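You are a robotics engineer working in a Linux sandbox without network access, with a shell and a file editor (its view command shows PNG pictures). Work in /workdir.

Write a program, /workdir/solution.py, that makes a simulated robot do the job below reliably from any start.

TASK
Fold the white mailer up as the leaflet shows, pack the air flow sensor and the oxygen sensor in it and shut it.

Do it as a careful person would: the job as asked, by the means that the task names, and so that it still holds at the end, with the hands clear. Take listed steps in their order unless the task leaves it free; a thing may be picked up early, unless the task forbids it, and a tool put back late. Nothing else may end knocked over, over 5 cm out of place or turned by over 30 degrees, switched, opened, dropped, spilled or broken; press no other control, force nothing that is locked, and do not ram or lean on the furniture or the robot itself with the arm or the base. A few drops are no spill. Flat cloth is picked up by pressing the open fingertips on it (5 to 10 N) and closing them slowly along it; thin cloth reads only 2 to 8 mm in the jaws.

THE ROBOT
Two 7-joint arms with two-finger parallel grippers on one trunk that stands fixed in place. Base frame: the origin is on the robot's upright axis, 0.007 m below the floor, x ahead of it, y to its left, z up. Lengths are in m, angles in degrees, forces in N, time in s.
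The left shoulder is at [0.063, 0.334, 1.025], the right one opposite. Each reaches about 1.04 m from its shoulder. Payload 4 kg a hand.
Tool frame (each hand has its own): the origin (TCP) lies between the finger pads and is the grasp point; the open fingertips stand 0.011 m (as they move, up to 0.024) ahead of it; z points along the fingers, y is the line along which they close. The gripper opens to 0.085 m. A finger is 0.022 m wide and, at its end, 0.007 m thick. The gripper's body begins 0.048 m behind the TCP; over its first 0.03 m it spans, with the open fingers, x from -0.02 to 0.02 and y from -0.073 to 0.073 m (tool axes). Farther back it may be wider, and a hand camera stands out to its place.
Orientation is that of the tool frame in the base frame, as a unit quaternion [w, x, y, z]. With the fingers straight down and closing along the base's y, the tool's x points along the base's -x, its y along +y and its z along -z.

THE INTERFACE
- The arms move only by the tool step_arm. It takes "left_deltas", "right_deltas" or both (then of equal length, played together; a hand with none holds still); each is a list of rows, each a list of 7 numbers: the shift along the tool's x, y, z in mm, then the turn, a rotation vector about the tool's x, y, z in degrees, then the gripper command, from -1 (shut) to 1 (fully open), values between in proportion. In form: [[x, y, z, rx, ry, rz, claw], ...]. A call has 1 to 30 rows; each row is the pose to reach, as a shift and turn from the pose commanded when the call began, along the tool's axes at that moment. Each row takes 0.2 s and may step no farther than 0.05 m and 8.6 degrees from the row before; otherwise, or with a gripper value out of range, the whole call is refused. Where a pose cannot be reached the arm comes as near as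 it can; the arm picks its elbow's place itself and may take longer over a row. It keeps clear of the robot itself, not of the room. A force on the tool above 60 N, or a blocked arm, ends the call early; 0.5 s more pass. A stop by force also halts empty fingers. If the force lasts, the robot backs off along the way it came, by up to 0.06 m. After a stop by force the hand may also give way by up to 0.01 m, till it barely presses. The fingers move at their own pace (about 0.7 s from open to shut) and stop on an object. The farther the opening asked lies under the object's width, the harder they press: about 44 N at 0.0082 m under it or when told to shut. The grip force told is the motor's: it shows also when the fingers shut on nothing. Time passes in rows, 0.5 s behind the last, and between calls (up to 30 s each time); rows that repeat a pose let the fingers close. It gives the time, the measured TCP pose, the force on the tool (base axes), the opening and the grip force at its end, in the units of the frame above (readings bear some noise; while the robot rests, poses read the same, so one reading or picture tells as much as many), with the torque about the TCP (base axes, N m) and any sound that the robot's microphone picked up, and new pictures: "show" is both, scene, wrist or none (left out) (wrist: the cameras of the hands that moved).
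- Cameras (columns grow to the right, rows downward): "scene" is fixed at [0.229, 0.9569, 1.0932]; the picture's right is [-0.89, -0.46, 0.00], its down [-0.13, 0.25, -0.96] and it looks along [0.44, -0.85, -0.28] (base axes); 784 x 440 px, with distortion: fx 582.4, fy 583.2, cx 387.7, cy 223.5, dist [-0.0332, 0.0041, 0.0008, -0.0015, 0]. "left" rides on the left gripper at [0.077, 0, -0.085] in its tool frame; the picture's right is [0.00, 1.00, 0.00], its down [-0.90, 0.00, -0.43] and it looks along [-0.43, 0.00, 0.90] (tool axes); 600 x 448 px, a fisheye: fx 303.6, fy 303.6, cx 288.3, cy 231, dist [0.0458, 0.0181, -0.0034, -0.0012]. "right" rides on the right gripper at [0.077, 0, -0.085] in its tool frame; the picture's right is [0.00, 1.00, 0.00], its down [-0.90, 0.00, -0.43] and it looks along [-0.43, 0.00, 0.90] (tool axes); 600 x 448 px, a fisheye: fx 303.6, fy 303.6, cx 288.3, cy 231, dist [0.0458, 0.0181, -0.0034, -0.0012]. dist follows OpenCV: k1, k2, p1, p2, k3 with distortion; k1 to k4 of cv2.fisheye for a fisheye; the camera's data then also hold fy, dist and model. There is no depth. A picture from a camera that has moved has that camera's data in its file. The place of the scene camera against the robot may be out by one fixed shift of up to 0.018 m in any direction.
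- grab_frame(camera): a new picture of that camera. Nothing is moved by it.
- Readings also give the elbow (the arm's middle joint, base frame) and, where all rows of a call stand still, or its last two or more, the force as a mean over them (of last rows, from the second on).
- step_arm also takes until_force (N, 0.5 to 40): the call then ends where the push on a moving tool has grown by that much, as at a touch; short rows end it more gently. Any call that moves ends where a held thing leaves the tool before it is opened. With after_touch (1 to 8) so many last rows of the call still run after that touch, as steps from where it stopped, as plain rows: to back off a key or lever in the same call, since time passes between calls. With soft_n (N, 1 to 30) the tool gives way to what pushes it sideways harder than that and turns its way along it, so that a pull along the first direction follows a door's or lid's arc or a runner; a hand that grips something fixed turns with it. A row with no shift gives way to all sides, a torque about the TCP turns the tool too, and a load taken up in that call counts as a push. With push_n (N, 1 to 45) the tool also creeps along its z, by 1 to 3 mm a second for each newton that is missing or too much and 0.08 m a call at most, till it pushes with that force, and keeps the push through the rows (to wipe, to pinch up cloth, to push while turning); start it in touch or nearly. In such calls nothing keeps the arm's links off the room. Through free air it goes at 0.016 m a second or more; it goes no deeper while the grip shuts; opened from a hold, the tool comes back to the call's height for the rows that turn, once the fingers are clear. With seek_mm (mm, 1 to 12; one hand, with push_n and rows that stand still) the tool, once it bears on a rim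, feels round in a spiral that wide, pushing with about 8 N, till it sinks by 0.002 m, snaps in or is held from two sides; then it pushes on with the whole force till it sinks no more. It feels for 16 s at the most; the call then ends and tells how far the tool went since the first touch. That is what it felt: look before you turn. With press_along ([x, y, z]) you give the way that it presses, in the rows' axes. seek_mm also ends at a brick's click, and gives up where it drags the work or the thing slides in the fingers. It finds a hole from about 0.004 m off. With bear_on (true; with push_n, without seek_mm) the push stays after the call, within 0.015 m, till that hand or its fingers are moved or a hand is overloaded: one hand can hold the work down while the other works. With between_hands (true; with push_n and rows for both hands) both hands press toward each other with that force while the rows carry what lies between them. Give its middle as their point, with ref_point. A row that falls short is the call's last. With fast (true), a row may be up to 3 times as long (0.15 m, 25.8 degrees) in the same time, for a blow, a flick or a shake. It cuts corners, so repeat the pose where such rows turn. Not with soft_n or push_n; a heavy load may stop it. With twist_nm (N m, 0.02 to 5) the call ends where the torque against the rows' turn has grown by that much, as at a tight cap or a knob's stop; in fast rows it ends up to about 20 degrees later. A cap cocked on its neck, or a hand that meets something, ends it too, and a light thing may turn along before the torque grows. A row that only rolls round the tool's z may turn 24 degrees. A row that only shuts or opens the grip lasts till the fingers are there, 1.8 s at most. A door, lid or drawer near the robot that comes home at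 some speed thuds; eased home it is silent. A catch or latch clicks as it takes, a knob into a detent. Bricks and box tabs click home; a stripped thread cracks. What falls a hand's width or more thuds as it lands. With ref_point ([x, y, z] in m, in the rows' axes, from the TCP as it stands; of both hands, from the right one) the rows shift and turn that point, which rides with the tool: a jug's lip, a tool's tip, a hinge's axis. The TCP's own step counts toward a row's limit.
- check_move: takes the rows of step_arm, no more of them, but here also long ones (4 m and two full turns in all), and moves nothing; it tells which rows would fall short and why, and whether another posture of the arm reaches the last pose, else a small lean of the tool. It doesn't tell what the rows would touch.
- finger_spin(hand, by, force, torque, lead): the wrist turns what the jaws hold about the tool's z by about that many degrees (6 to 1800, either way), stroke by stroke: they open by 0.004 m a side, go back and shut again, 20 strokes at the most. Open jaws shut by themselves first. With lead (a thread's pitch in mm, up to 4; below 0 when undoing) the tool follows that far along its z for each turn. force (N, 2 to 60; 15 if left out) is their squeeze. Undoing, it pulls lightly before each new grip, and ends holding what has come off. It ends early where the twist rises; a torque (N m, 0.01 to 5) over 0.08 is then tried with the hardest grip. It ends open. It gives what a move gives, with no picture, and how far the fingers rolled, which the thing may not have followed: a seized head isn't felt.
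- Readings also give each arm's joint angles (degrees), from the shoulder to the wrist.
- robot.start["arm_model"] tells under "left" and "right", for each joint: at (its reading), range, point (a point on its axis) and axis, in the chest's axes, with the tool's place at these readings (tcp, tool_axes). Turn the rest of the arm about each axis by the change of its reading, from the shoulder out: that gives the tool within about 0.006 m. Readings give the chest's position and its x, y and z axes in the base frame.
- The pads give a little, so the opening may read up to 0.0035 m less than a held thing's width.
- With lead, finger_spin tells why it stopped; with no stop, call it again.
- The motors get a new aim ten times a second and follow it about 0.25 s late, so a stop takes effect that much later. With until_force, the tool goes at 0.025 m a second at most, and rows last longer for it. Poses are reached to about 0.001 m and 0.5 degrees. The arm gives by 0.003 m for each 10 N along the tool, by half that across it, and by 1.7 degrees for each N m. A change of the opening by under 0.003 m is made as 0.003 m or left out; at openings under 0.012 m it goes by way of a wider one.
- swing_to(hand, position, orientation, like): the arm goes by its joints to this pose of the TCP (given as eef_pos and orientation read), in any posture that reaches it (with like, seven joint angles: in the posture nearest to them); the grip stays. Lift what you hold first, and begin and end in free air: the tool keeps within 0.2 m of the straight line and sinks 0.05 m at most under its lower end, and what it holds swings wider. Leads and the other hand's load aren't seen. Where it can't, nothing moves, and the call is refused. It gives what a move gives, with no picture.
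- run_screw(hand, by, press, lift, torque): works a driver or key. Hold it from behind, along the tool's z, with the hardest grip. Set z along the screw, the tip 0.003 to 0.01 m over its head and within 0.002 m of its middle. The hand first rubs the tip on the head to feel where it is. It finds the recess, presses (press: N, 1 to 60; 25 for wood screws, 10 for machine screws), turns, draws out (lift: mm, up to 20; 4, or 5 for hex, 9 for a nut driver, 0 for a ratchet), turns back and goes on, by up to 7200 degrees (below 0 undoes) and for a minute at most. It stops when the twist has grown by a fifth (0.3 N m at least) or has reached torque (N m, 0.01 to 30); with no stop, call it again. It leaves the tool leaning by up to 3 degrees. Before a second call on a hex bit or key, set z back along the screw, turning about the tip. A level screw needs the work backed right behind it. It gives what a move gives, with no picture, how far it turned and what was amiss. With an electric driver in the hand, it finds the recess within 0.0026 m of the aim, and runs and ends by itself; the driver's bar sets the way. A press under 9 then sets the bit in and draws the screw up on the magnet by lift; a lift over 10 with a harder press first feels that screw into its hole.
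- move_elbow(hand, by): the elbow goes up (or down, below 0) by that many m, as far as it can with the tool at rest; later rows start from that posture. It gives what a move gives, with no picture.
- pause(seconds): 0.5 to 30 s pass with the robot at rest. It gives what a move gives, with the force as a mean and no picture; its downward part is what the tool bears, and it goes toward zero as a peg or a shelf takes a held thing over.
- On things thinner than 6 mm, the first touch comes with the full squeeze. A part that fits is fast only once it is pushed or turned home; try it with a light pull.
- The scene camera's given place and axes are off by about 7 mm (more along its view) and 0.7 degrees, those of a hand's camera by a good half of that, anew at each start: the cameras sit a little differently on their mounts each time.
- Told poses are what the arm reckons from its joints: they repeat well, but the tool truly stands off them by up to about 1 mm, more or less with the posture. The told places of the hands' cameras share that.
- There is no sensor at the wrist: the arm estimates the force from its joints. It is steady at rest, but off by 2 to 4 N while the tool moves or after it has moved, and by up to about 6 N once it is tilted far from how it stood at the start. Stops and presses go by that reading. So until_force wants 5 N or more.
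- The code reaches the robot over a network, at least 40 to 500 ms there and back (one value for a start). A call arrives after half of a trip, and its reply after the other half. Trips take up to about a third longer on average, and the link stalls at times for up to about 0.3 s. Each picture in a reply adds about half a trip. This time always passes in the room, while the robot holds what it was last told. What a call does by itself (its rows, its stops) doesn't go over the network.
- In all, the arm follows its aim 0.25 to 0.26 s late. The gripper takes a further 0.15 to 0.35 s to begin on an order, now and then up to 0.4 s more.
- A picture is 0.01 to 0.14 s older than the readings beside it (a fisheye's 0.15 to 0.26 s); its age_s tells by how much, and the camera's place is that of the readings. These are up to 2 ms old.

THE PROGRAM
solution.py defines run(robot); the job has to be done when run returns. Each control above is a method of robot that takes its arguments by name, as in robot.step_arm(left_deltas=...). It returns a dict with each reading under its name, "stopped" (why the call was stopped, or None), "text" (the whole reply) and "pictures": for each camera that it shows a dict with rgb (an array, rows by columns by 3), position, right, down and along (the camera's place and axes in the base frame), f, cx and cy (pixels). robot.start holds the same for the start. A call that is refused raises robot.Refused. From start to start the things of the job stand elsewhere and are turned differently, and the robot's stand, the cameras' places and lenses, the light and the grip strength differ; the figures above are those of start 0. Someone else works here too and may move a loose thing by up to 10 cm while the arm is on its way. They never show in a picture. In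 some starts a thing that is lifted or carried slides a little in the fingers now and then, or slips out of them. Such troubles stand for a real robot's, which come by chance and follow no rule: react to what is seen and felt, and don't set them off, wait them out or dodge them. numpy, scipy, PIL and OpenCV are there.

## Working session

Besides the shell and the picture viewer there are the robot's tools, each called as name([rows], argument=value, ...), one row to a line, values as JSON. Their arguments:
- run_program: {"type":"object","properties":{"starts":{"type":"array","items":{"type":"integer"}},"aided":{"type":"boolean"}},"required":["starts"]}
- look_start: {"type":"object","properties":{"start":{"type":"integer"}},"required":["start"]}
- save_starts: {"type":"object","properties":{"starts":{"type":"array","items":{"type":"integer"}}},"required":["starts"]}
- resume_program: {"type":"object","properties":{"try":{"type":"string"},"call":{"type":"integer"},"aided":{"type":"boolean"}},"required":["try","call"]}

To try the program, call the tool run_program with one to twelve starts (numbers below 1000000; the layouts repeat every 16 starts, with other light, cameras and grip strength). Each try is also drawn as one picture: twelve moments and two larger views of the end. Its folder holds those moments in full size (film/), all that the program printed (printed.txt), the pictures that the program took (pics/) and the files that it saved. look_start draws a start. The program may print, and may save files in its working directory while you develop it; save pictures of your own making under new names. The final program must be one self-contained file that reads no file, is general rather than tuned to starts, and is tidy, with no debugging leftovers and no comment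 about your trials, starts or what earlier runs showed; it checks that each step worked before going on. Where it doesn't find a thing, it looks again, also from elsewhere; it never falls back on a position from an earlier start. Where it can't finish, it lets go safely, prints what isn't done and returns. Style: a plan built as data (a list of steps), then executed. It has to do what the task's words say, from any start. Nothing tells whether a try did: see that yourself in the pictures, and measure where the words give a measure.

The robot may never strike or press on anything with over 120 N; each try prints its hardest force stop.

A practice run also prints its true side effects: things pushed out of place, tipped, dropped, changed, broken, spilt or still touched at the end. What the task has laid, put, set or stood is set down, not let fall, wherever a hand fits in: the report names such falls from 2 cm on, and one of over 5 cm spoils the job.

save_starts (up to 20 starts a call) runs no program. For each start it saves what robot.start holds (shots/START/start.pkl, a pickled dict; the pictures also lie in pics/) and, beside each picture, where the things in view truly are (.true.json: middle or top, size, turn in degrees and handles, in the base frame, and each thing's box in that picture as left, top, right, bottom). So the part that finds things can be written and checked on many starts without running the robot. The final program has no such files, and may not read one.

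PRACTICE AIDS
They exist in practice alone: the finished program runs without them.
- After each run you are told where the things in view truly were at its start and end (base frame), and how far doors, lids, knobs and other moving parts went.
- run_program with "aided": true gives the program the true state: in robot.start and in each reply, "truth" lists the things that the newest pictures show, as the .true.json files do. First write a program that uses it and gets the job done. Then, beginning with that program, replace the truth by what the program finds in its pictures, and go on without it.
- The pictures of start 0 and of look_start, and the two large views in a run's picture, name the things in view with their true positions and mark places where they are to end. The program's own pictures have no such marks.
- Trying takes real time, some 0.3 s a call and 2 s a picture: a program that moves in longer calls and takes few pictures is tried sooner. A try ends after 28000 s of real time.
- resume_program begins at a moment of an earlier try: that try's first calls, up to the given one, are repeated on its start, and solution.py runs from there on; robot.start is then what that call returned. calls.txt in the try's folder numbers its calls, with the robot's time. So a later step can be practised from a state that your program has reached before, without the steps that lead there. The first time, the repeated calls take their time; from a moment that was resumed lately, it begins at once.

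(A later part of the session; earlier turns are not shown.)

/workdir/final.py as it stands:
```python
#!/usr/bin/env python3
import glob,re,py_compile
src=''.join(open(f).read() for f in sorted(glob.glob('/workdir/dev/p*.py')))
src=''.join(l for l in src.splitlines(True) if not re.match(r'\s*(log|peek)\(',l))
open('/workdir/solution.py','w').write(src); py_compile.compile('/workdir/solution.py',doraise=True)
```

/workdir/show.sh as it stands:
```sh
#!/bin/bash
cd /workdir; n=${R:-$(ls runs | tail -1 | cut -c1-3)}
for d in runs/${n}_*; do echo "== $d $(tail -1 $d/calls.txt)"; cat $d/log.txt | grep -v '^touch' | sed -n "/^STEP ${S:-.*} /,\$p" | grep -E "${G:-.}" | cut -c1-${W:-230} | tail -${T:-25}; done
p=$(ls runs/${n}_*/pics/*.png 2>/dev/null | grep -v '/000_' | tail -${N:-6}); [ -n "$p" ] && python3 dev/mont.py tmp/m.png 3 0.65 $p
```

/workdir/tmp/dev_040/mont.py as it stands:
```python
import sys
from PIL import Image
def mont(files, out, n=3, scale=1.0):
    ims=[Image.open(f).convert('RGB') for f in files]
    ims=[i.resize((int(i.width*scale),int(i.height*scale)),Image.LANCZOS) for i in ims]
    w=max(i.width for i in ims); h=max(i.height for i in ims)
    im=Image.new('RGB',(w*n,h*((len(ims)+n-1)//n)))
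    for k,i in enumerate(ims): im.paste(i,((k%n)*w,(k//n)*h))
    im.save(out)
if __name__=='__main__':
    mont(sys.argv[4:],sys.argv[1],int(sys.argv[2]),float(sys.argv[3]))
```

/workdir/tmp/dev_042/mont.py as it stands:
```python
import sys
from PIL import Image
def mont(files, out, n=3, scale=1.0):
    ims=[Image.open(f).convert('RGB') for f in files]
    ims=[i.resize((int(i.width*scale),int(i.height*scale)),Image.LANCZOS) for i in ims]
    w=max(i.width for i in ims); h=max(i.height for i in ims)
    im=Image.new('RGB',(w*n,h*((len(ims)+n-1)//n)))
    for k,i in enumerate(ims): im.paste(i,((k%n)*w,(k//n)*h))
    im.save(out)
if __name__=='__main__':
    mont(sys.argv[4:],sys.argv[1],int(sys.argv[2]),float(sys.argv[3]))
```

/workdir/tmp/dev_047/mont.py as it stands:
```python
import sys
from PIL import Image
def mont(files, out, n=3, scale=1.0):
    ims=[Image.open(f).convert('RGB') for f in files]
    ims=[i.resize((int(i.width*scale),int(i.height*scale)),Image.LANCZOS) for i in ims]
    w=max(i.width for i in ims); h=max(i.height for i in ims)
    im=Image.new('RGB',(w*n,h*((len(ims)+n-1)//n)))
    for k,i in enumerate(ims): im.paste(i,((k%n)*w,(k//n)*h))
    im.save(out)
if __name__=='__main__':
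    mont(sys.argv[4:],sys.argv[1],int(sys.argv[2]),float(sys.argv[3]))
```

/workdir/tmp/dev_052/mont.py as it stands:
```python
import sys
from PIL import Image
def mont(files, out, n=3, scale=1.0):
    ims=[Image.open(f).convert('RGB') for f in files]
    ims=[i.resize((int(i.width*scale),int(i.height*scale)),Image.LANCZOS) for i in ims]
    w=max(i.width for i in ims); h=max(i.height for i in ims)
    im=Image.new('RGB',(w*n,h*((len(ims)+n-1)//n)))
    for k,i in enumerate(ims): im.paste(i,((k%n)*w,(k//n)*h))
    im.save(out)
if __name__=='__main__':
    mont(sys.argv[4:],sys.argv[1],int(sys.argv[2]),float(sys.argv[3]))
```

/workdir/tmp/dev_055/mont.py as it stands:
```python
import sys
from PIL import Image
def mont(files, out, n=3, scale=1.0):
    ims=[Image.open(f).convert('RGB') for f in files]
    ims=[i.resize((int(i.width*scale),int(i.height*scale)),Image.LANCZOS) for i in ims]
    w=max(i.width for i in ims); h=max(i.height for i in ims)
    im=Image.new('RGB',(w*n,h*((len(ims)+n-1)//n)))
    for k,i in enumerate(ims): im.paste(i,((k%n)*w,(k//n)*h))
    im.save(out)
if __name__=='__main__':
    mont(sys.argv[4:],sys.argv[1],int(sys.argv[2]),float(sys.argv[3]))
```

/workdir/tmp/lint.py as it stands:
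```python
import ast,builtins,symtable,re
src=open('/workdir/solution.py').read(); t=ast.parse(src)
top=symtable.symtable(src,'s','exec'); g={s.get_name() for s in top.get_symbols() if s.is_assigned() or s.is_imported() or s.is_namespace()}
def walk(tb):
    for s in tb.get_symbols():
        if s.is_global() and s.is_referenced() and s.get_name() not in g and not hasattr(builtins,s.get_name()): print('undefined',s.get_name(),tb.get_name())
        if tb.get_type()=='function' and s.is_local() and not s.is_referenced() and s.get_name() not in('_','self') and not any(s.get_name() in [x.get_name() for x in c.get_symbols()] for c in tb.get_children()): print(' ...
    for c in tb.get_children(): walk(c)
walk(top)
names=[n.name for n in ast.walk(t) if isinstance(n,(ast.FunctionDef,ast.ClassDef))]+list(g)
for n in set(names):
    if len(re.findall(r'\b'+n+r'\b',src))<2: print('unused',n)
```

run_program(starts=[2001,65,52,62,55], aided=true)

```text
start 2001: the program ran to its end; ended at 293 s after 162 calls; force stops 0; side effects: none; picture: runs/061_start2001/film.png
truly, at the start (base frame, m): white mailer middle [0.625, -0.139, 0.751], turned 21.0 degrees; air flow sensor middle [0.682, -0.414, 0.759], turned -133.0 degrees; white mailer inside top [0.623, -0.136, 0.752], turned 21.0 degrees; oxygen sensor middle [0.851, 0.069, 0.76], turned -122.0 degrees; white mailer tuck flap middle [0.539, 0.079, 0.751], turned to -0.0 degrees (shut 90.0, open 0.0); white mailer lid middle [0.567, 0.009, 0.751], turned to -0.0 degrees (shut 90.0, open 0.0); white mailer left front ear middle [0.558, -0.25, 0.751], turned to -0.0 degrees (shut 90.0, open 0.0); white mailer right lid wing middle [0.653, 0.043, 0.751], turned to 0.0 degrees (shut 90.0, open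 0.0); white mailer left lid wing middle [0.48, -0.024, 0.751], turned to 0.0 degrees (shut 90.0, open 0.0); white mailer left inner wall middle [0.461, -0.204, 0.751], turned to -0.0 degrees (shut 90.0, open 0.0); white mailer left wall top middle [0.49, -0.192, 0.751], turned to -0.0 degrees (shut 90.0, open 0.0); white mailer left outer wall middle [0.52, -0.18, 0.751], turned to -0.0 degrees (shut 90.0, open 0.0); white mailer back wall middle [0.595, -0.064, 0.751], turned to -0.0 degrees (shut 90.0, open 0.0); white mailer front wall middle [0.654, -0.214, 0.751], turned to 0.0 degrees (shut 90.0, open 0.0); white mailer right back ear middle [0.691, -0.028, 0.751], turned to 0.0 degrees (shut 90.0, open 0.0); white mailer left back ear middle [0.501, -0.103, 0.751], turned to 0.0 degrees (shut 90.0, open 0.0)
truly, at the end (base frame, m): white mailer middle [0.584, 0.002, 0.751], turned -96.0 degrees; air flow sensor middle [0.682, -0.414, 0.759], turned -133.0 degrees; white mailer inside top [0.588, 0.001, 0.753], turned -96.0 degrees; oxygen sensor middle [0.688, 0.376, 0.76], turned -122.0 degrees; white mailer left lid wing middle [0.667, 0.086, 0.857], turned to 0.3 degrees (shut 90.0, open 0.0); white mailer right lid wing middle [0.648, -0.099, 0.857], turned to -0.9 degrees (shut 90.0, open 0.0); white mailer right inner wall middle [0.565, -0.174, 0.751], turned to -0.0 degrees (shut 90.0, open 0.0); white mailer left inner wall middle [0.603, 0.177, 0.751], turned to 0.2 degrees (shut 90.0, open 0.0); white mailer left wall top middle [0.6, 0.146, 0.751], turned to -0.2 degrees (shut 90.0, open 0.0); white mailer right wall top middle [0.569, -0.142, 0.751], turned to -0.0 degrees (shut 90.0, open 0.0); white mailer left back ear middle [0.653, 0.097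, 0.778], turned to -1.3 degrees (shut 90.0, open 0.0); white mailer right back ear middle [0.631, -0.106, 0.778], turned to -1.3 degrees (shut 90.0, open 0.0); white mailer left front ear middle [0.539, 0.11, 0.778], turned to -0.1 degrees (shut 90.0, open 0.0); white mailer right front ear middle [0.517, -0.094, 0.778], turned to -0.0 degrees (shut 90.0, open 0.0); white mailer left outer wall middle [0.596, 0.113, 0.751], turned to 0.0 degrees (shut 90.0, open 0.0); white mailer right outer wall middle [0.572, -0.11, 0.751], turned to 0.0 degrees (shut 90.0, open 0.0)
truly, parts that move: white mailer tuck flap turns from 90 (shut) to 0 (open) degrees: -0 at the start, -0 to 0.6 on the way, 0.6 at the end; white mailer lid turns from 90 (shut) to 0 (open) degrees: -0 at the start, -0 to 10.4 on the way, 1.4 at the end; white mailer left front ear turns from 90 (shut) to 0 (open) degrees: -0 at the start, -0.1 to -0 on the way, -0.1 at the end; white mailer right lid wing turns from 90 (shut) to 0 (open) degrees: 0 at the start, -0.9 to 13.3 on the way, -0.9 at the end; white mailer left lid wing turns from 90 (shut) to 0 (open) degrees: 0 at the start, 0 to 0.3 on the way, 0.3 at the end; white mailer left inner wall turns from 90 (shut) to 0 (open) degrees: -0 at the start, -0 to 5.2 on the way, 0.2 at the end; white mailer left wall top turns from 90 (shut) to 0 (open) degrees: -0 at the start, -0.2 to 5.8 on the way, -0.2 at the end; white mailer left outer wall turns from 90 (shut) to 0 (open) degrees: -0 at the start, -0 to 2.6 on the way, 0 at the end

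start 65: the program ran to its end; ended at 323 s after 170 calls; force stops 0; side effects: none; picture: runs/061_start65/film.png
truly, at the start (base frame, m): white mailer middle [0.625, -0.139, 0.751], turned 21.0 degrees; air flow sensor middle [0.682, -0.414, 0.759], turned -133.0 degrees; white mailer inside top [0.623, -0.136, 0.752], turned 21.0 degrees; oxygen sensor middle [0.851, 0.069, 0.76], turned -122.0 degrees; white mailer left front ear middle [0.558, -0.25, 0.751], turned to -0.0 degrees (shut 90.0, open 0.0); white mailer left inner wall middle [0.461, -0.204, 0.751], turned to -0.0 degrees (shut 90.0, open 0.0); white mailer left wall top middle [0.49, -0.192, 0.751], turned to -0.0 degrees (shut 90.0, open 0.0); white mailer left outer wall middle [0.52, -0.18, 0.751], turned to -0.0 degrees (shut 90.0, open 0.0); white mailer front wall middle [0.654, -0.214, 0.751], turned to 0.0 degrees (shut 90.0, open 0.0); white mailer left back ear middle [0.501, -0.103, 0.751], turned to 0.0 degrees (shut 90.0, open 0.0); white mailer right front ear middle [0.749, -0.176, 0.751], turned to -0.0 degrees (shut 90.0, open 0.0)
truly, at the end (base frame, m): white mailer middle [0.583, 0.001, 0.751], turned -97.0 degrees; air flow sensor middle [0.682, -0.414, 0.759], turned -133.0 degrees; white mailer inside top [0.587, 0.001, 0.753], turned -97.0 degrees; oxygen sensor middle [0.692, 0.379, 0.76], turned -122.0 degrees; white mailer left lid wing middle [0.667, 0.085, 0.857], turned to 0.3 degrees (shut 90.0, open 0.0); white mailer right lid wing middle [0.645, -0.1, 0.857], turned to -1.1 degrees (shut 90.0, open 0.0); white mailer right inner wall middle [0.562, -0.174, 0.751], turned to -0.0 degrees (shut 90.0, open 0.0); white mailer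 left inner wall middle [0.604, 0.176, 0.751], turned to 0.1 degrees (shut 90.0, open 0.0); white mailer right wall top middle [0.566, -0.143, 0.751], turned to 0.0 degrees (shut 90.0, open 0.0); white mailer left wall top middle [0.6, 0.145, 0.751], turned to -0.1 degrees (shut 90.0, open 0.0); white mailer left back ear middle [0.652, 0.096, 0.778], turned to -1.1 degrees (shut 90.0, open 0.0); white mailer right back ear middle [0.628, -0.107, 0.778], turned to -1.1 degrees (shut 90.0, open 0.0); white mailer left front ear middle [0.538, 0.11, 0.778], turned to -0.0 degrees (shut 90.0, open 0.0); white mailer right front ear middle [0.514, -0.094, 0.778], turned to 0.0 degrees (shut 90.0, open 0.0); white mailer left outer wall middle [0.596, 0.113, 0.751], turned to 0.0 degrees (shut 90.0, open 0.0); white mailer right outer wall middle [0.57, -0.111, 0.751], turned to 0.0 degrees (shut 90.0, open 0.0)
truly, parts that move: white mailer left front ear turns from 90 (shut) to 0 (open) degrees: -0 at the start, -0 to 0.1 on the way, -0 at the end; white mailer left inner wall turns from 90 (shut) to 0 (open) degrees: -0 at the start, -0 to 5.1 on the way, 0.1 at the end; white mailer left wall top turns from 90 (shut) to 0 (open) degrees: -0 at the start, -0.2 to 5.9 on the way, -0.1 at the end; white mailer left outer wall turns from 90 (shut) to 0 (open) degrees: -0 at the start, -0 to 2.6 on the way, 0 at the end; white mailer front wall turns from 90 (shut) to 0 (open) degrees: 0 at the start, 0 to 133.9 on the way, 78.5 at the end; white mailer left back ear turns from 90 (shut) to 0 (open) degrees: 0 at the start, -1.1 to 0.4 on the way, -1.1 at the end; white mailer right front ear turns from 90 (shut) to 0 (open) degrees: -0 at the start, -0 to -0 on the way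, 0 at the end; white mailer right outer wall turns from 90 (shut) to 0 (open) degrees: -0 at the start, -0 to 0.2 on the way, 0 at the end

start 52: the program ran to its end; ended at 265 s after 141 calls; force stops 0; side effects: none; picture: runs/061_start52/film.png
truly, at the start (base frame, m): white mailer middle [0.642, 0.197, 0.744], turned -96.0 degrees; air flow sensor middle [0.855, -0.153, 0.752], turned 172.0 degrees; white mailer inside top [0.646, 0.197, 0.746], turned -96.0 degrees; oxygen sensor middle [0.742, 0.478, 0.754], turned 96.0 degrees; white mailer left front ear middle [0.573, 0.307, 0.744], turned to -0.0 degrees (shut 90.0, open 0.0); white mailer front wall middle [0.562, 0.205, 0.744], turned to 0.0 degrees (shut 90.0, open 0.0); white mailer left outer wall middle [0.653, 0.309, 0.744], turned to -0.0 degrees (shut 90.0, open 0.0); white mailer left wall top middle [0.656, 0.341, 0.744], turned to -0.0 degrees (shut 90.0, open 0.0); white mailer left inner wall middle [0.659, 0.373, 0.744], turned to -0.0 degrees (shut 90.0, open 0.0); white mailer right front ear middle [0.553, 0.103, 0.744], turned to -0.0 degrees (shut 90.0, open 0.0); white mailer left back ear middle [0.731, 0.291, 0.744], turned to 0.0 degrees (shut 90.0, open 0.0); white mailer back wall middle [0.722, 0.189, 0.744], turned to -0.0 degrees (shut 90.0, open 0.0); white mailer right outer wall middle [0.631, 0.085, 0.744], turned to -0.0 degrees (shut 90.0, open 0.0); white mailer right wall top middle [0.628, 0.053, 0.744], turned to -0.0 degrees (shut 90.0, open 0.0); white mailer right back ear middle [0.711, 0.088, 0.744], turned to 0.0 degrees (shut 90.0, open 0.0); white mailer right inner wall middle [0.625, 0.022, 0.744], turned to -0.0 degrees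 (shut 90.0, open 0.0)
truly, at the end (base frame, m): white mailer middle [0.594, -0.001, 0.744], turned -90.0 degrees; air flow sensor middle [0.692, -0.38, 0.752], turned 141.0 degrees; white mailer inside top [0.598, -0.001, 0.746], turned -90.0 degrees; oxygen sensor middle [0.666, 0.504, 0.754], turned 96.0 degrees; white mailer right lid wing middle [0.668, -0.094, 0.85], turned to -1.0 degrees (shut 90.0, open 0.0); white mailer left lid wing middle [0.667, 0.092, 0.851], turned to 0.3 degrees (shut 90.0, open 0.0); white mailer right inner wall middle [0.594, -0.177, 0.745], turned to -0.1 degrees (shut 90.0, open 0.0); white mailer left inner wall middle [0.593, 0.175, 0.745], turned to 0.2 degrees (shut 90.0, open 0.0); white mailer right wall top middle [0.594, -0.146, 0.745], turned to -0.1 degrees (shut 90.0, open 0.0); white mailer left wall top middle [0.593, 0.144, 0.745], turned to -0.2 degrees (shut 90.0, open 0.0); white mailer right back ear middle [0.652, -0.103, 0.771], turned to -1.3 degrees (shut 90.0, open 0.0); white mailer right front ear middle [0.537, -0.103, 0.772], turned to -0.8 degrees (shut 90.0, open 0.0); white mailer left back ear middle [0.651, 0.102, 0.771], turned to -1.3 degrees (shut 90.0, open 0.0); white mailer left front ear middle [0.536, 0.101, 0.772], turned to -0.9 degrees (shut 90.0, open 0.0); white mailer right outer wall middle [0.594, -0.113, 0.745], turned to 0.1 degrees (shut 90.0, open 0.0); white mailer left outer wall middle [0.593, 0.112, 0.745], turned to 0.0 degrees (shut 90.0, open 0.0)
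truly, parts that move: white mailer left front ear turns from 90 (shut) to 0 (open) degrees: -0 at the start, -0.9 to -0 on the way, -0.9 at the end; white mailer front wall turns from 90 (shut) to 0 (open) degrees: 0 at the start, 0 to 134.7 on the way, 78.9 at the end; white mailer left outer wall turns from 90 (shut) to 0 (open) degrees: -0 at the start, -0 to 2.7 on the way, 0 at the end; white mailer left wall top turns from 90 (shut) to 0 (open) degrees: -0 at the start, -0.2 to 5.7 on the way, -0.2 at the end; white mailer left inner wall turns from 90 (shut) to 0 (open) degrees: -0 at the start, -0 to 4.9 on the way, 0.2 at the end; white mailer right front ear turns from 90 (shut) to 0 (open) degrees: -0 at the start, -0.8 to -0 on the way, -0.8 at the end; white mailer left back ear turns from 90 (shut) to 0 (open) degrees: 0 at the start, -1.3 to 0.4 on the way, -1.3 at the end; white mailer back wall turns from 90 (shut) to 0 (open) degrees: -0 at the start, -0 to 80.8 on the way, 77.7 at the end

start 62: the program ran to its end; ended at 346 s after 173 calls; force stops 0; side effects: none; picture: runs/061_start62/film.png
truly, at the start (base frame, m): white mailer middle [0.642, -0.181, 0.734], turned 31.0 degrees; air flow sensor middle [0.74, -0.378, 0.742], turned 105.0 degrees; white mailer inside top [0.64, -0.177, 0.736], turned 31.0 degrees; oxygen sensor middle [0.703, 0.193, 0.744], turned -160.0 degrees; white mailer left inner wall middle [0.492, -0.273, 0.734], turned to -0.0 degrees (shut 90.0, open 0.0); white mailer left wall top middle [0.519, -0.256, 0.734], turned to -0.0 degrees (shut 90.0, open 0.0); white mailer left front ear middle [0.596, -0.302, 0.734], turned to -0.0 degrees (shut 90.0, open 0.0); white mailer left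 outer wall middle [0.546, -0.239, 0.734], turned to -0.0 degrees (shut 90.0, open 0.0); white mailer left back ear middle [0.514, -0.167, 0.734], turned to 0.0 degrees (shut 90.0, open 0.0); white mailer front wall middle [0.684, -0.249, 0.734], turned to 0.0 degrees (shut 90.0, open 0.0); white mailer back wall middle [0.6, -0.112, 0.734], turned to -0.0 degrees (shut 90.0, open 0.0); white mailer left lid wing middle [0.479, -0.093, 0.734], turned to 0.0 degrees (shut 90.0, open 0.0)
truly, at the end (base frame, m): white mailer middle [0.559, 0.0, 0.734], turned -90.0 degrees; air flow sensor middle [0.691, -0.438, 0.742], turned 105.0 degrees; white mailer inside top [0.563, 0.0, 0.736], turned -90.0 degrees; oxygen sensor middle [0.69, 0.388, 0.744], turned -131.0 degrees; white mailer left lid wing middle [0.632, 0.093, 0.84], turned to 0.3 degrees (shut 90.0, open 0.0); white mailer right lid wing middle [0.632, -0.093, 0.84], turned to -1.0 degrees (shut 90.0, open 0.0); white mailer right inner wall middle [0.559, -0.176, 0.734], turned to -0.0 degrees (shut 90.0, open 0.0); white mailer left inner wall middle [0.559, 0.176, 0.734], turned to 0.1 degrees (shut 90.0, open 0.0); white mailer right wall top middle [0.559, -0.145, 0.734], turned to 0.1 degrees (shut 90.0, open 0.0); white mailer left wall top middle [0.559, 0.145, 0.734], turned to -0.1 degrees (shut 90.0, open 0.0); white mailer right back ear middle [0.617, -0.102, 0.761], turned to -1.4 degrees (shut 90.0, open 0.0); white mailer left back ear middle [0.617, 0.102, 0.761], turned to -1.4 degrees (shut 90.0, open 0.0); white mailer right front ear middle [0.502, -0.102, 0.761], turned to -1.4 degrees (shut 90.0, open 0.0); white mailer left front ear middle [0.502, 0.102, 0.761], turned to -1.4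 degrees (shut 90.0, open 0.0); white mailer right outer wall middle [0.559, -0.113, 0.734], turned to 0.0 degrees (shut 90.0, open 0.0); white mailer left outer wall middle [0.559, 0.112, 0.734], turned to 0.0 degrees (shut 90.0, open 0.0)
truly, parts that move: white mailer left inner wall turns from 90 (shut) to 0 (open) degrees: -0 at the start, -0 to 4.9 on the way, 0.1 at the end; white mailer left wall top turns from 90 (shut) to 0 (open) degrees: -0 at the start, -0.2 to 5.6 on the way, -0.1 at the end; white mailer left front ear turns from 90 (shut) to 0 (open) degrees: -0 at the start, -1.6 to -0 on the way, -1.4 at the end; white mailer left outer wall turns from 90 (shut) to 0 (open) degrees: -0 at the start, -0 to 2.6 on the way, 0 at the end; white mailer left back ear turns from 90 (shut) to 0 (open) degrees: 0 at the start, -1.4 to 0.5 on the way, -1.4 at the end; white mailer front wall turns from 90 (shut) to 0 (open) degrees: 0 at the start, 0 to 135.2 on the way, 79.5 at the end; white mailer back wall turns from 90 (shut) to 0 (open) degrees: -0 at the start, -0 to 80.2 on the way, 78 at the end; white mailer left lid wing turns from 90 (shut) to 0 (open) degrees: 0 at the start, 0 to 0.3 on the way, 0.3 at the end

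start 55: the program ran to its end; ended at 297 s after 138 calls; force stops 0; side effects: none; picture: runs/061_start55/film.png
truly, at the start (base frame, m): white mailer middle [0.6, -0.201, 0.75], turned -45.0 degrees; air flow sensor middle [0.639, -0.451, 0.757], turned -138.0 degrees; white mailer inside top [0.603, -0.198, 0.751], turned -45.0 degrees; oxygen sensor middle [0.522, 0.092, 0.759], turned -165.0 degrees; white mailer right front ear middle [0.617, -0.329, 0.75], turned to -0.0 degrees (shut 90.0, open 0.0); white mailer front wall middle [0.544, -0.258, 0.75], turned to 0.0 degrees (shut 90.0, open 0.0); white mailer right wall top middle [0.703, -0.303, 0.75], turned to -0.0 degrees (shut 90.0, open 0.0); white mailer right outer wall middle [0.68, -0.28, 0.75], turned to -0.0 degrees (shut 90.0, open 0.0); white mailer right inner wall middle [0.725, -0.325, 0.75], turned to -0.0 degrees (shut 90.0, open 0.0); white mailer left back ear middle [0.583, -0.073, 0.75], turned to 0.0 degrees (shut 90.0, open 0.0); white mailer left lid wing middle [0.646, -0.022, 0.75], turned to 0.0 degrees (shut 90.0, open 0.0); white mailer left inner wall middle [0.475, -0.077, 0.75], turned to -0.0 degrees (shut 90.0, open 0.0); white mailer left wall top middle [0.497, -0.099, 0.75], turned to -0.0 degrees (shut 90.0, open 0.0); white mailer left outer wall middle [0.52, -0.122, 0.75], turned to -0.0 degrees (shut 90.0, open 0.0); white mailer left front ear middle [0.472, -0.185, 0.75], turned to -0.0 degrees (shut 90.0, open 0.0); white mailer back wall middle [0.657, -0.143, 0.75], turned to -0.0 degrees (shut 90.0, open 0.0)
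truly, at the end (base frame, m): white mailer middle [0.549, 0.001, 0.75], turned -90.0 degrees; air flow sensor middle [0.639, -0.451, 0.757], turned -138.0 degrees; white mailer inside top [0.553, 0.001, 0.751], turned -90.0 degrees; oxygen sensor middle [0.57, 0.378, 0.759], turned -135.0 degrees; white mailer right lid wing middle [0.621, -0.093, 0.856], turned to -0.9 degrees (shut 90.0, open 0.0); white mailer left lid wing middle [0.622, 0.093, 0.856], turned to 0.2 degrees (shut 90.0, open 0.0); white mailer right inner wall middle [0.549, -0.176, 0.75], turned to -0.0 degrees (shut 90.0, open 0.0); white mailer left inner wall middle [0.55, 0.177, 0.75], turned to 0.2 degrees (shut 90.0, open 0.0); white mailer right wall top middle [0.549, -0.144, 0.75], turned to -0.0 degrees (shut 90.0, open 0.0); white mailer left wall top middle [0.55, 0.145, 0.75], turned to -0.2 degrees (shut 90.0, open 0.0); white mailer right back ear middle [0.606, -0.102, 0.777], turned to -1.4 degrees (shut 90.0, open 0.0); white mailer left back ear middle [0.607, 0.103, 0.777], turned to -1.4 degrees (shut 90.0, open 0.0); white mailer left front ear middle [0.493, 0.103, 0.777], turned to -0.2 degrees (shut 90.0, open 0.0); white mailer right front ear middle [0.492, -0.102, 0.777], turned to -0.2 degrees (shut 90.0, open 0.0); white mailer right outer wall middle [0.549, -0.112, 0.75], turned to 0.0 degrees (shut 90.0, open 0.0); white mailer left outer wall middle [0.55, 0.113, 0.75], turned to 0.0 degrees (shut 90.0, open 0.0)
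truly, parts that move: white mailer right front ear turns from 90 (shut) to 0 (open) degrees: -0 at the start, -0.2 to -0 on the way, -0.2 at the end; white mailer front wall turns from 90 (shut) to 0 (open) degrees: 0 at the start, 0 to 134.2 on the way, 78.9 at the end; white mailer right wall top turns from 90 (shut) to 0 (open) degrees: -0 at the start, -0 to -0 on the way, -0 at the end; white mailer right outer wall turns from 90 (shut) to 0 (open) degrees: -0 at the start, -0 to 0.4 on the way, 0 at the end; white mailer right inner wall turns from 90 (shut) to 0 (open) degrees: -0 at the start, -0 to -0 on the way, -0 at the end; white mailer left back ear turns from 90 (shut) to 0 (open) degrees: 0 at the start, -1.5 to 0.5 on the way, -1.4 at the end; white mailer left lid wing turns from 90 (shut) to 0 (open) degrees: 0 at the start, 0 to 0.2 on the way, 0.2 at the end; white mailer left inner wall turns from 90 (shut) to 0 (open) degrees: -0 at the start, -0 to 5.1 on the way, 0.2 at the end
```

```bash
cd /workdir; S=9 T=12 W=170 ./show.sh
```

```text
== runs/061_start2001 162 292.8 s grab_frame
STEP 9 raise the lid off the bench t=195.1
  look 0.96 #18 box [587.2   0.  750.6] -96.4 err [-0.6  0.6 -0.3] -0.0 F=79
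  peek released #19 t=216.7 L[-0.1 -1.  -0.3] R[ 2.5  2.8 -1. ] box [582.5   1.5 787.9] -96.5 t17 Lo=1 Lt=1 Li=1 wR=2
  peek bent #20 t=238.5 L[ 0.6 -0.3 35.9] R[ 4.8  3.1 -0.7] box [586.5   0.4 750.9] -96.0 t0 F=79 B=81 Lo=1 Lt=1 lid=9 wR=-1
  look 0.97 #21 box [584.7   1.8 750.6] -96.1 err [-0.3  0.4 -0.3] 0.1 F=79? B=42?
STEP 10 fold the back wall t=252.9
  peek bent #22 t=279.5 L[-3.9  1.  33.1] R[4.1 2.1 1.5] box [584.9   0.8 750.9] -96.6 t0 F=79 eLB=-1 lid=10 wR=-1
    step_arm 287.6 stopped in row 4 (left hand): the held thing left the tool; the commanded pose is now the measured one
  look 0.95 #23 box [584.1   2.  750.6] -96.2 err [-0.1  0.4 -0.4] 0.0 F=79? B=77?
ALL DONE 292.6
== runs/061_start52 141 264.4 s grab_frame
STEP 9 raise the lid off the bench t=170.3
  look 0.92 #15 box [596.9  -1.5 743.6] -90.5 err [ 0.3  0.5 -1.3] -0.1 F=80
  peek released #16 t=191.3 L[-1.8 -0.7  1.5] R[0.1 1.9 3.9] box [590.3  -0.2 781. ] -90.6 t17 eLF=-1 Lo=1 Lt=1 Li=1 wR=2
  peek bent #17 t=212.6 L[-0.3 -0.2 35.4] R[ 1.5 -0.2  0.1] box [594.5  -0.9 744.3] -90.2 t0 F=79 B=81 eLF=-1 eRF=-1 Lo=1 lid=9 wR=-1
  look 0.93 #18 box [594.6   0.1 743.6] -90.4 err [ 1.2  0.8 -0.8] -0.2 F=79? B=42?
STEP 10 fold the back wall t=225.9
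  peek bent #19 t=251.1 L[-3.9 -0.1 33.9] R[0.1 1.7 1. ] box [593.6  -1.2 744.7] -90.2 t0 F=79 eLF=-1 eRF=-1 eLB=-1 lid=10 wR=-1 tuck=1
    step_arm 259.7 stopped in row 4 (left hand): the held thing left the tool; the commanded pose is now the measured one
  look 0.91 #20 box [594.7  -0.3 743.6] -90.1 err [ 1.1  0.7 -0.8] -0.3 F=79? B=77?
ALL DONE 264.2
== runs/061_start55 138 296.8 s grab_frame
STEP 9 raise the lid off the bench t=183.2
  look 0.95 #15 box [555.8   0.2 749.5] -89.9 err [ 0.3 -0.1 -0.4] 0.2 F=79
  peek released #16 t=208.8 L[-0.9 -2.6  0.1] R[ 0.9  0.1 -0.2] box [548.8   1.9 788.2] -90.7 t17 Lo=1 Lt=1 Li=1 wR=2
  peek bent #17 t=233.1 L[-2.   0.  36.9] R[ 0.3  1.5 -0.3] box [550.1   0.4 749.8] -90.2 t0 F=79 B=80 Lo=1 lid=9 wR=-1 tuck=1
  look 0.96 #18 box [549.9   0.7 749.5] -90.1 err [ 0.4  0.2 -0.3] 0.1 F=79? B=41?
STEP 10 fold the back wall t=250.5
  peek bent #19 t=280.4 L[-5.3 -1.  33.6] R[1.7 2.  1.1] box [549.6   0.4 749.9] -90.4 t0 F=79 eLB=-2 lid=10 wR=-1 tuck=1
    step_arm 290.2 stopped in row 4 (left hand): the held thing left the tool; the commanded pose is now the measured one
  look 0.95 #20 box [549.7   0.7 749.5] -90.1 err [ 0.3  0.1 -0.5] 0.1 F=79? B=78?
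ALL DONE 295.8
== runs/061_start62 173 346.1 s grab_frame
STEP 9 raise the lid off the bench t=242.0
  look 0.95 #19 box [564.9  -0.8 734.6] -90.1 err [ 0.6 -0.2  0.5] 0.0 F=80
  peek released #20 t=264.8 L[-5.8  3.2  0.8] R[ 0.5 -1.3  1.8] box [557.8   0.2 772.9] -90.8 t17 eLF=-1 Lo=1 Lt=1 Li=1 wR=2
  peek bent #21 t=287.7 L[ 0.   0.8 34.6] R[ 3.2  0.7 -1.5] box [561.2  -1.2 734.2] -89.9 t0 F=80 B=80 eLF=-1 eRF=-1 Lo=1 Lt=1 lid=9 wR=-1 tuck=1
  look 0.95 #22 box [561.1  -0.  734.6] -90.1 err [1.1 0.2 0.4] -0.1 F=80? B=41?
STEP 10 fold the back wall t=303.1
  peek bent #23 t=331.3 L[-3.8  2.7 33.1] R[ 2.3  1.1 -1.4] box [559.9  -0.2 734.2] -90.1 t0 F=80 eLF=-1 eRF=-1 eLB=-1 lid=10 wR=-1 tuck=1
    step_arm 340.5 stopped in row 4 (left hand): the held thing left the tool; the commanded pose is now the measured one
  look 0.94 #24 box [559.9   0.2 734.6] -90.0 err [0.9 0.2 0.6] 0.0 F=80? B=78?
ALL DONE 345.5
== runs/061_start65 170 322.6 s grab_frame
STEP 9 raise the lid off the bench t=222.5
  look 0.96 #19 box [588.5  -0.8 750.4] -96.4 err [ 0.1 -0.5 -0.8] -0.0 F=79
  peek released #20 t=244.9 L[ 0.5 -0.3  0.5] R[-1.8 -0.4  2.8] box [582.5   1.2 788.1] -96.9 t17 Lo=1 Lt=1 Li=1 wR=2
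  peek bent #21 t=266.7 L[ 0.3 -1.2 35.4] R[0.8 2.4 0.8] box [586.3  -0.2 750.8] -96.3 t0 F=78 B=81 Lo=1 lid=9 wR=-1
  look 0.97 #22 box [585.9   0.7 750.4] -96.4 err [ 0.7 -0.2 -0.6] -0.1 F=79? B=42?
STEP 10 fold the back wall t=281.8
  peek bent #23 t=307.9 L[-2.4 -2.5 32.5] R[0.  2.9 2. ] box [584.2   0.8 751. ] -96.8 t0 F=78 eLB=-1 lid=10 wR=-1
    step_arm 316.9 stopped in row 4 (left hand): the held thing left the tool; the commanded pose is now the measured one
  look 0.95 #24 box [583.6   0.9 750.4] -96.9 err [ 0.7 -0.1 -0.6] -0.1 F=79? B=78?
ALL DONE 322.3
```

```bash
cd /workdir; ./final.py; python3 tmp/lint.py | grep -v 'unused local'; grep -nE '\b(peek|truth|pickle)\b|[^.]\blog\(' solution.py; rm -rf tmp/dev_062; cp -r dev tmp/dev_062; cp solution.py tmp/solution_062.py; diff tmp/solution_055.py solution.py
```

```text
unused run
1501a1502,1509
>     def choose_site(self):
>         """Straight ahead, with the floor's front left corner well on the bench, since the tilted blank rests on it."""
>         bench = self.eyes.bench
>         ahead = bench.edge[0, 3]
>         skew = min(heading(bench.edge[:, 0]), 0) if ahead > 470 else 0    # keeps a far lid within the right arm's reach
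>         site = shift(min(555, ahead + 140), 0, bench.height + CARD) @ turn(Z, skew - 90)
>         return shift(max(20 - bench.depth(apply(site, (-HALF_WIDTH, -HALF_DEPTH, 0))), 0)) @ site
> 
1506,1507c1514
<         edge = self.eyes.bench.edge
<         self.site = shift(np.clip(555, edge[0, 3] + 62, edge[0, 3] + 140), 0, edge[2, 3] + CARD) @ turn(Z, -90)
---
>         self.site = self.choose_site()
1514c1521
<         self.unpinch_front("left", grip)
---
>         self.unpinch_front("left", grip.carried(turn(X, 13, (0, -HALF_DEPTH, 0))))    # as the blank now leans on the hand
```

run_program(starts=[3008,3009,3012,3014,3015,3016,3017,3018,3020,3022,3023,4001])

```text
start 3008: the program ran to its end; ended at 886 s after 384 calls; force stops 0; side effects: none; picture: runs/062_start3008/film.png
truly, at the start (base frame, m): white mailer middle [0.538, 0.216, 0.749], turned -48.0 degrees; air flow sensor middle [0.628, -0.16, 0.756], turned 28.0 degrees; white mailer inside top [0.541, 0.219, 0.75], turned -48.0 degrees; oxygen sensor middle [0.621, 0.55, 0.758], turned -50.0 degrees; white mailer left lid wing middle [0.593, 0.392, 0.749], turned to 0.0 degrees (shut 90.0, open 0.0); white mailer left back ear middle [0.527, 0.345, 0.749], turned to 0.0 degrees (shut 90.0, open 0.0); white mailer tuck flap middle [0.711, 0.374, 0.749], turned to -0.0 degrees (shut 90.0, open 0.0); white mailer lid middle [0.655, 0.324, 0.749], turned to -0.0 degrees (shut 90.0, open 0.0); white mailer right front ear middle [0.548, 0.087, 0.749], turned to -0.0 degrees (shut 90.0, open 0.0); white mailer left inner wall middle [0.419, 0.346, 0.749], turned to -0.0 degrees (shut 90.0, open 0.0); white mailer left wall top middle [0.44, 0.323, 0.749], turned to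 -0.0 degrees (shut 90.0, open 0.0); white mailer left outer wall middle [0.462, 0.299, 0.749], turned to -0.0 degrees (shut 90.0, open 0.0); white mailer back wall middle [0.597, 0.27, 0.749], turned to -0.0 degrees (shut 90.0, open 0.0); white mailer front wall middle [0.478, 0.162, 0.749], turned to 0.0 degrees (shut 90.0, open 0.0); white mailer right wall top middle [0.635, 0.109, 0.749], turned to -0.0 degrees (shut 90.0, open 0.0); white mailer right outer wall middle [0.614, 0.133, 0.749], turned to -0.0 degrees (shut 90.0, open 0.0)
truly, at the end (base frame, m): white mailer right wall top middle [0.549, -0.08, 0.806], turned to 94.1 degrees (shut 90.0, open 0.0); white mailer left wall top middle [0.55, 0.08, 0.806], turned to 92.9 degrees (shut 90.0, open 0.0); white mailer right outer wall middle [0.549, -0.083, 0.778], turned to 89.5 degrees (shut 90.0, open 0.0); white mailer left outer wall middle [0.55, 0.084, 0.778], turned to 89.5 degrees (shut 90.0, open 0.0); white mailer right lid wing middle [0.55, -0.072, 0.783], turned to 91.0 degrees (shut 90.0, open 0.0); white mailer right inner wall middle [0.549, -0.076, 0.778], turned to 85.2 degrees (shut 90.0, open 0.0); white mailer left lid wing middle [0.551, 0.072, 0.783], turned to 90.7 degrees (shut 90.0, open 0.0); white mailer left inner wall middle [0.55, 0.076, 0.778], turned to 86.4 degrees (shut 90.0, open 0.0); white mailer lid middle [0.55, 0.0, 0.804], turned to 91.4 degrees (shut 90.0, open 0.0); white mailer back wall middle [0.6, -0.001, 0.778], turned to 91.2 degrees (shut 90.0, open 0.0); white mailer front wall middle [0.498, 0.001, 0.777], turned to 89.3 degrees (shut 90.0, open 0.0); leaflet middle [0.979, 0.27, 0.88], turned -90.0 degrees
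truly, parts that move: white mailer left lid wing turns from 90 (shut) to 0 (open) degrees: 0 at the start, 0 to 152.8 on the way, 90.7 at the end; white mailer left back ear turns from 90 (shut) to 0 (open) degrees: 0 at the start, -1.4 to 150.2 on the way, 89.5 at the end; white mailer tuck flap turns from 90 (shut) to 0 (open) degrees: -0 at the start, -0 to 113.3 on the way, 88.1 at the end; white mailer lid turns from 90 (shut) to 0 (open) degrees: -0 at the start, -0.3 to 91.5 on the way, 91.4 at the end; white mailer right front ear turns from 90 (shut) to 0 (open) degrees: -0 at the start, -0 to 153.2 on the way, 89.4 at the end; white mailer left inner wall turns from 90 (shut) to 0 (open) degrees: -0 at the start, -0 to 108.3 on the way, 86.4 at the end; white mailer left wall top turns from 90 (shut) to 0 (open) degrees: -0 at the start, -0.2 to 99.3 on the way, 92.9 at the end; white mailer left outer wall turns from 90 (shut) to 0 (open) degrees: -0 at the start, -0 to 90.4 on the way, 89.5 at the end
The mailer is folded, packed and shut.

start 3009: the program ran to its end; ended at 964 s after 469 calls; force stops 0; side effects: none; picture: runs/062_start3009/film.png
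truly, at the start (base frame, m): white mailer middle [0.625, -0.139, 0.751], turned 21.0 degrees; air flow sensor middle [0.682, -0.414, 0.759], turned -133.0 degrees; white mailer inside top [0.623, -0.136, 0.752], turned 21.0 degrees; oxygen sensor middle [0.851, 0.069, 0.76], turned -122.0 degrees; white mailer tuck flap middle [0.539, 0.079, 0.751], turned to -0.0 degrees (shut 90.0, open 0.0); white mailer left lid wing middle [0.48, -0.024, 0.751], turned to 0.0 degrees (shut 90.0, open 0.0); white mailer lid middle [0.567, 0.009, 0.751], turned to -0.0 degrees (shut 90.0, open 0.0); white mailer left inner wall middle [0.461, -0.204, 0.751], turned to -0.0 degrees (shut 90.0, open 0.0); white mailer left wall top middle [0.49, -0.192, 0.751], turned to -0.0 degrees (shut 90.0, open 0.0); white mailer left front ear middle [0.558, -0.25, 0.751], turned to -0.0 degrees (shut 90.0, open 0.0); white mailer left outer wall middle [0.52, -0.18, 0.751], turned to -0.0 degrees (shut 90.0, open 0.0); white mailer right lid wing middle [0.653, 0.043, 0.751], turned to 0.0 degrees (shut 90.0, open 0.0); white mailer left back ear middle [0.501, -0.103, 0.751], turned to 0.0 degrees (shut 90.0, open 0.0); white mailer back wall middle [0.595, -0.064, 0.751], turned to -0.0 degrees (shut 90.0, open 0.0); white mailer front wall middle [0.654, -0.214, 0.751], turned to 0.0 degrees (shut 90.0, open 0.0); white mailer right back ear middle [0.691, -0.028, 0.751], turned to 0.0 degrees (shut 90.0, open 0.0)
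truly, at the end (base frame, m): white mailer middle [0.579, -0.003, 0.751], turned -94.0 degrees; white mailer right wall top middle [0.574, -0.083, 0.809], turned to 94.7 degrees (shut 90.0, open 0.0); white mailer left wall top middle [0.584, 0.077, 0.809], turned to 92.7 degrees (shut 90.0, open 0.0); white mailer right outer wall middle [0.574, -0.086, 0.78], turned to 89.5 degrees (shut 90.0, open 0.0); white mailer right lid wing middle [0.575, -0.074, 0.786], turned to 91.0 degrees (shut 90.0, open 0.0); white mailer left outer wall middle [0.584, 0.08, 0.78], turned to 89.5 degrees (shut 90.0, open 0.0); white mailer right inner wall middle [0.574, -0.079, 0.78], turned to 84.6 degrees (shut 90.0, open 0.0); white mailer left lid wing middle [0.585, 0.068, 0.786], turned to 91.3 degrees (shut 90.0, open 0.0); white mailer left inner wall middle [0.584, 0.073, 0.781], turned to 86.6 degrees (shut 90.0, open 0.0); white mailer lid middle [0.579, -0.003, 0.807], turned to 91.5 degrees (shut 90.0, open 0.0); white mailer front wall middle [0.527, 0.0, 0.78], turned to 89.3 degrees (shut 90.0, open 0.0); white mailer back wall middle [0.63, -0.006, 0.78], turned to 91.1 degrees (shut 90.0, open 0.0)
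truly, parts that move: white mailer tuck flap turns from 90 (shut) to 0 (open) degrees: -0 at the start, -0 to 114.2 on the way, 88.1 at the end; white mailer left lid wing turns from 90 (shut) to 0 (open) degrees: 0 at the start, -0.9 to 154 on the way, 91.3 at the end; white mailer lid turns from 90 (shut) to 0 (open) degrees: -0 at the start, -1.5 to 91.5 on the way, 91.5 at the end; white mailer left inner wall turns from 90 (shut) to 0 (open) degrees: -0 at the start, -0.1 to 104.8 on the way, 86.6 at the end; white mailer left wall top turns from 90 (shut) to 0 (open) degrees: -0 at the start, -0.3 to 98.3 on the way, 92.7 at the end; white mailer left front ear turns from 90 (shut) to 0 (open) degrees: -0 at the start, -1.2 to 155.6 on the way, 89.4 at the end; white mailer left outer wall turns from 90 (shut) to 0 (open) degrees: -0 at the start, -0 to 90.5 on the way, 89.5 at the end; white mailer right lid wing turns from 90 (shut) to 0 (open) degrees: 0 at the start, -1 to 153.9 on the way, 91 at the end
Trouble in the step 'roll the left side over its ears': the left side does not come up
Trouble in the step 'pack the air flow sensor': the air flow sensor slipped out of the fingers
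The mailer is folded, packed and shut.

start 3012: the program ran to its end; ended at 805 s after 404 calls; force stops 0; side effects: none; picture: runs/062_start3012/film.png
truly, at the start (base frame, m): white mailer middle [0.642, 0.197, 0.744], turned -96.0 degrees; air flow sensor middle [0.855, -0.153, 0.752], turned 172.0 degrees; white mailer inside top [0.646, 0.197, 0.746], turned -96.0 degrees; oxygen sensor middle [0.742, 0.478, 0.754], turned 96.0 degrees; white mailer left front ear middle [0.573, 0.307, 0.744], turned to -0.0 degrees (shut 90.0, open 0.0); white mailer left inner wall middle [0.659, 0.373, 0.744], turned to -0.0 degrees (shut 90.0, open 0.0); white mailer left wall top middle [0.656, 0.341, 0.744], turned to -0.0 degrees (shut 90.0, open 0.0); white mailer left outer wall middle [0.653, 0.309, 0.744], turned to -0.0 degrees (shut 90.0, open 0.0); white mailer front wall middle [0.562, 0.205, 0.744], turned to 0.0 degrees (shut 90.0, open 0.0); white mailer left back ear middle [0.731, 0.291, 0.744], turned to 0.0 degrees (shut 90.0, open 0.0); white mailer back wall middle [0.722, 0.189, 0.744], turned to -0.0 degrees (shut 90.0, open 0.0); white mailer left lid wing middle [0.81, 0.274, 0.744], turned to 0.0 degrees (shut 90.0, open 0.0); white mailer right front ear middle [0.553, 0.103, 0.744], turned to -0.0 degrees (shut 90.0, open 0.0); white mailer right outer wall middle [0.631, 0.085, 0.744], turned to -0.0 degrees (shut 90.0, open 0.0); white mailer lid middle [0.801, 0.182, 0.744], turned to -0.0 degrees (shut 90.0, open 0.0); white mailer right back ear middle [0.711, 0.088, 0.744], turned to 0.0 degrees (shut 90.0, open 0.0)
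truly, at the end (base frame, m): white mailer left wall top middle [0.597, 0.082, 0.802], turned to 92.8 degrees (shut 90.0, open 0.0); white mailer right wall top middle [0.6, -0.079, 0.802], turned to 94.6 degrees (shut 90.0, open 0.0); white mailer left outer wall middle [0.597, 0.085, 0.774], turned to 89.5 degrees (shut 90.0, open 0.0); white mailer right outer wall middle [0.6, -0.082, 0.774], turned to 89.5 degrees (shut 90.0, open 0.0); white mailer left inner wall middle [0.597, 0.078, 0.774], turned to 86.5 degrees (shut 90.0, open 0.0); white mailer left lid wing middle [0.598, 0.072, 0.779], turned to 93.5 degrees (shut 90.0, open 0.0); white mailer right lid wing middle [0.601, -0.07, 0.779], turned to 90.5 degrees (shut 90.0, open 0.0); white mailer right inner wall middle [0.6, -0.075, 0.774], turned to 84.6 degrees (shut 90.0, open 0.0); white mailer lid middle [0.599, 0.001, 0.8], turned to 91.4 degrees (shut 90.0, open 0.0); white mailer back wall middle [0.65, 0.002, 0.774], turned to 91.1 degrees (shut 90.0, open 0.0); white mailer front wall middle [0.547, 0.0, 0.773], turned to 89.3 degrees (shut 90.0, open 0.0)
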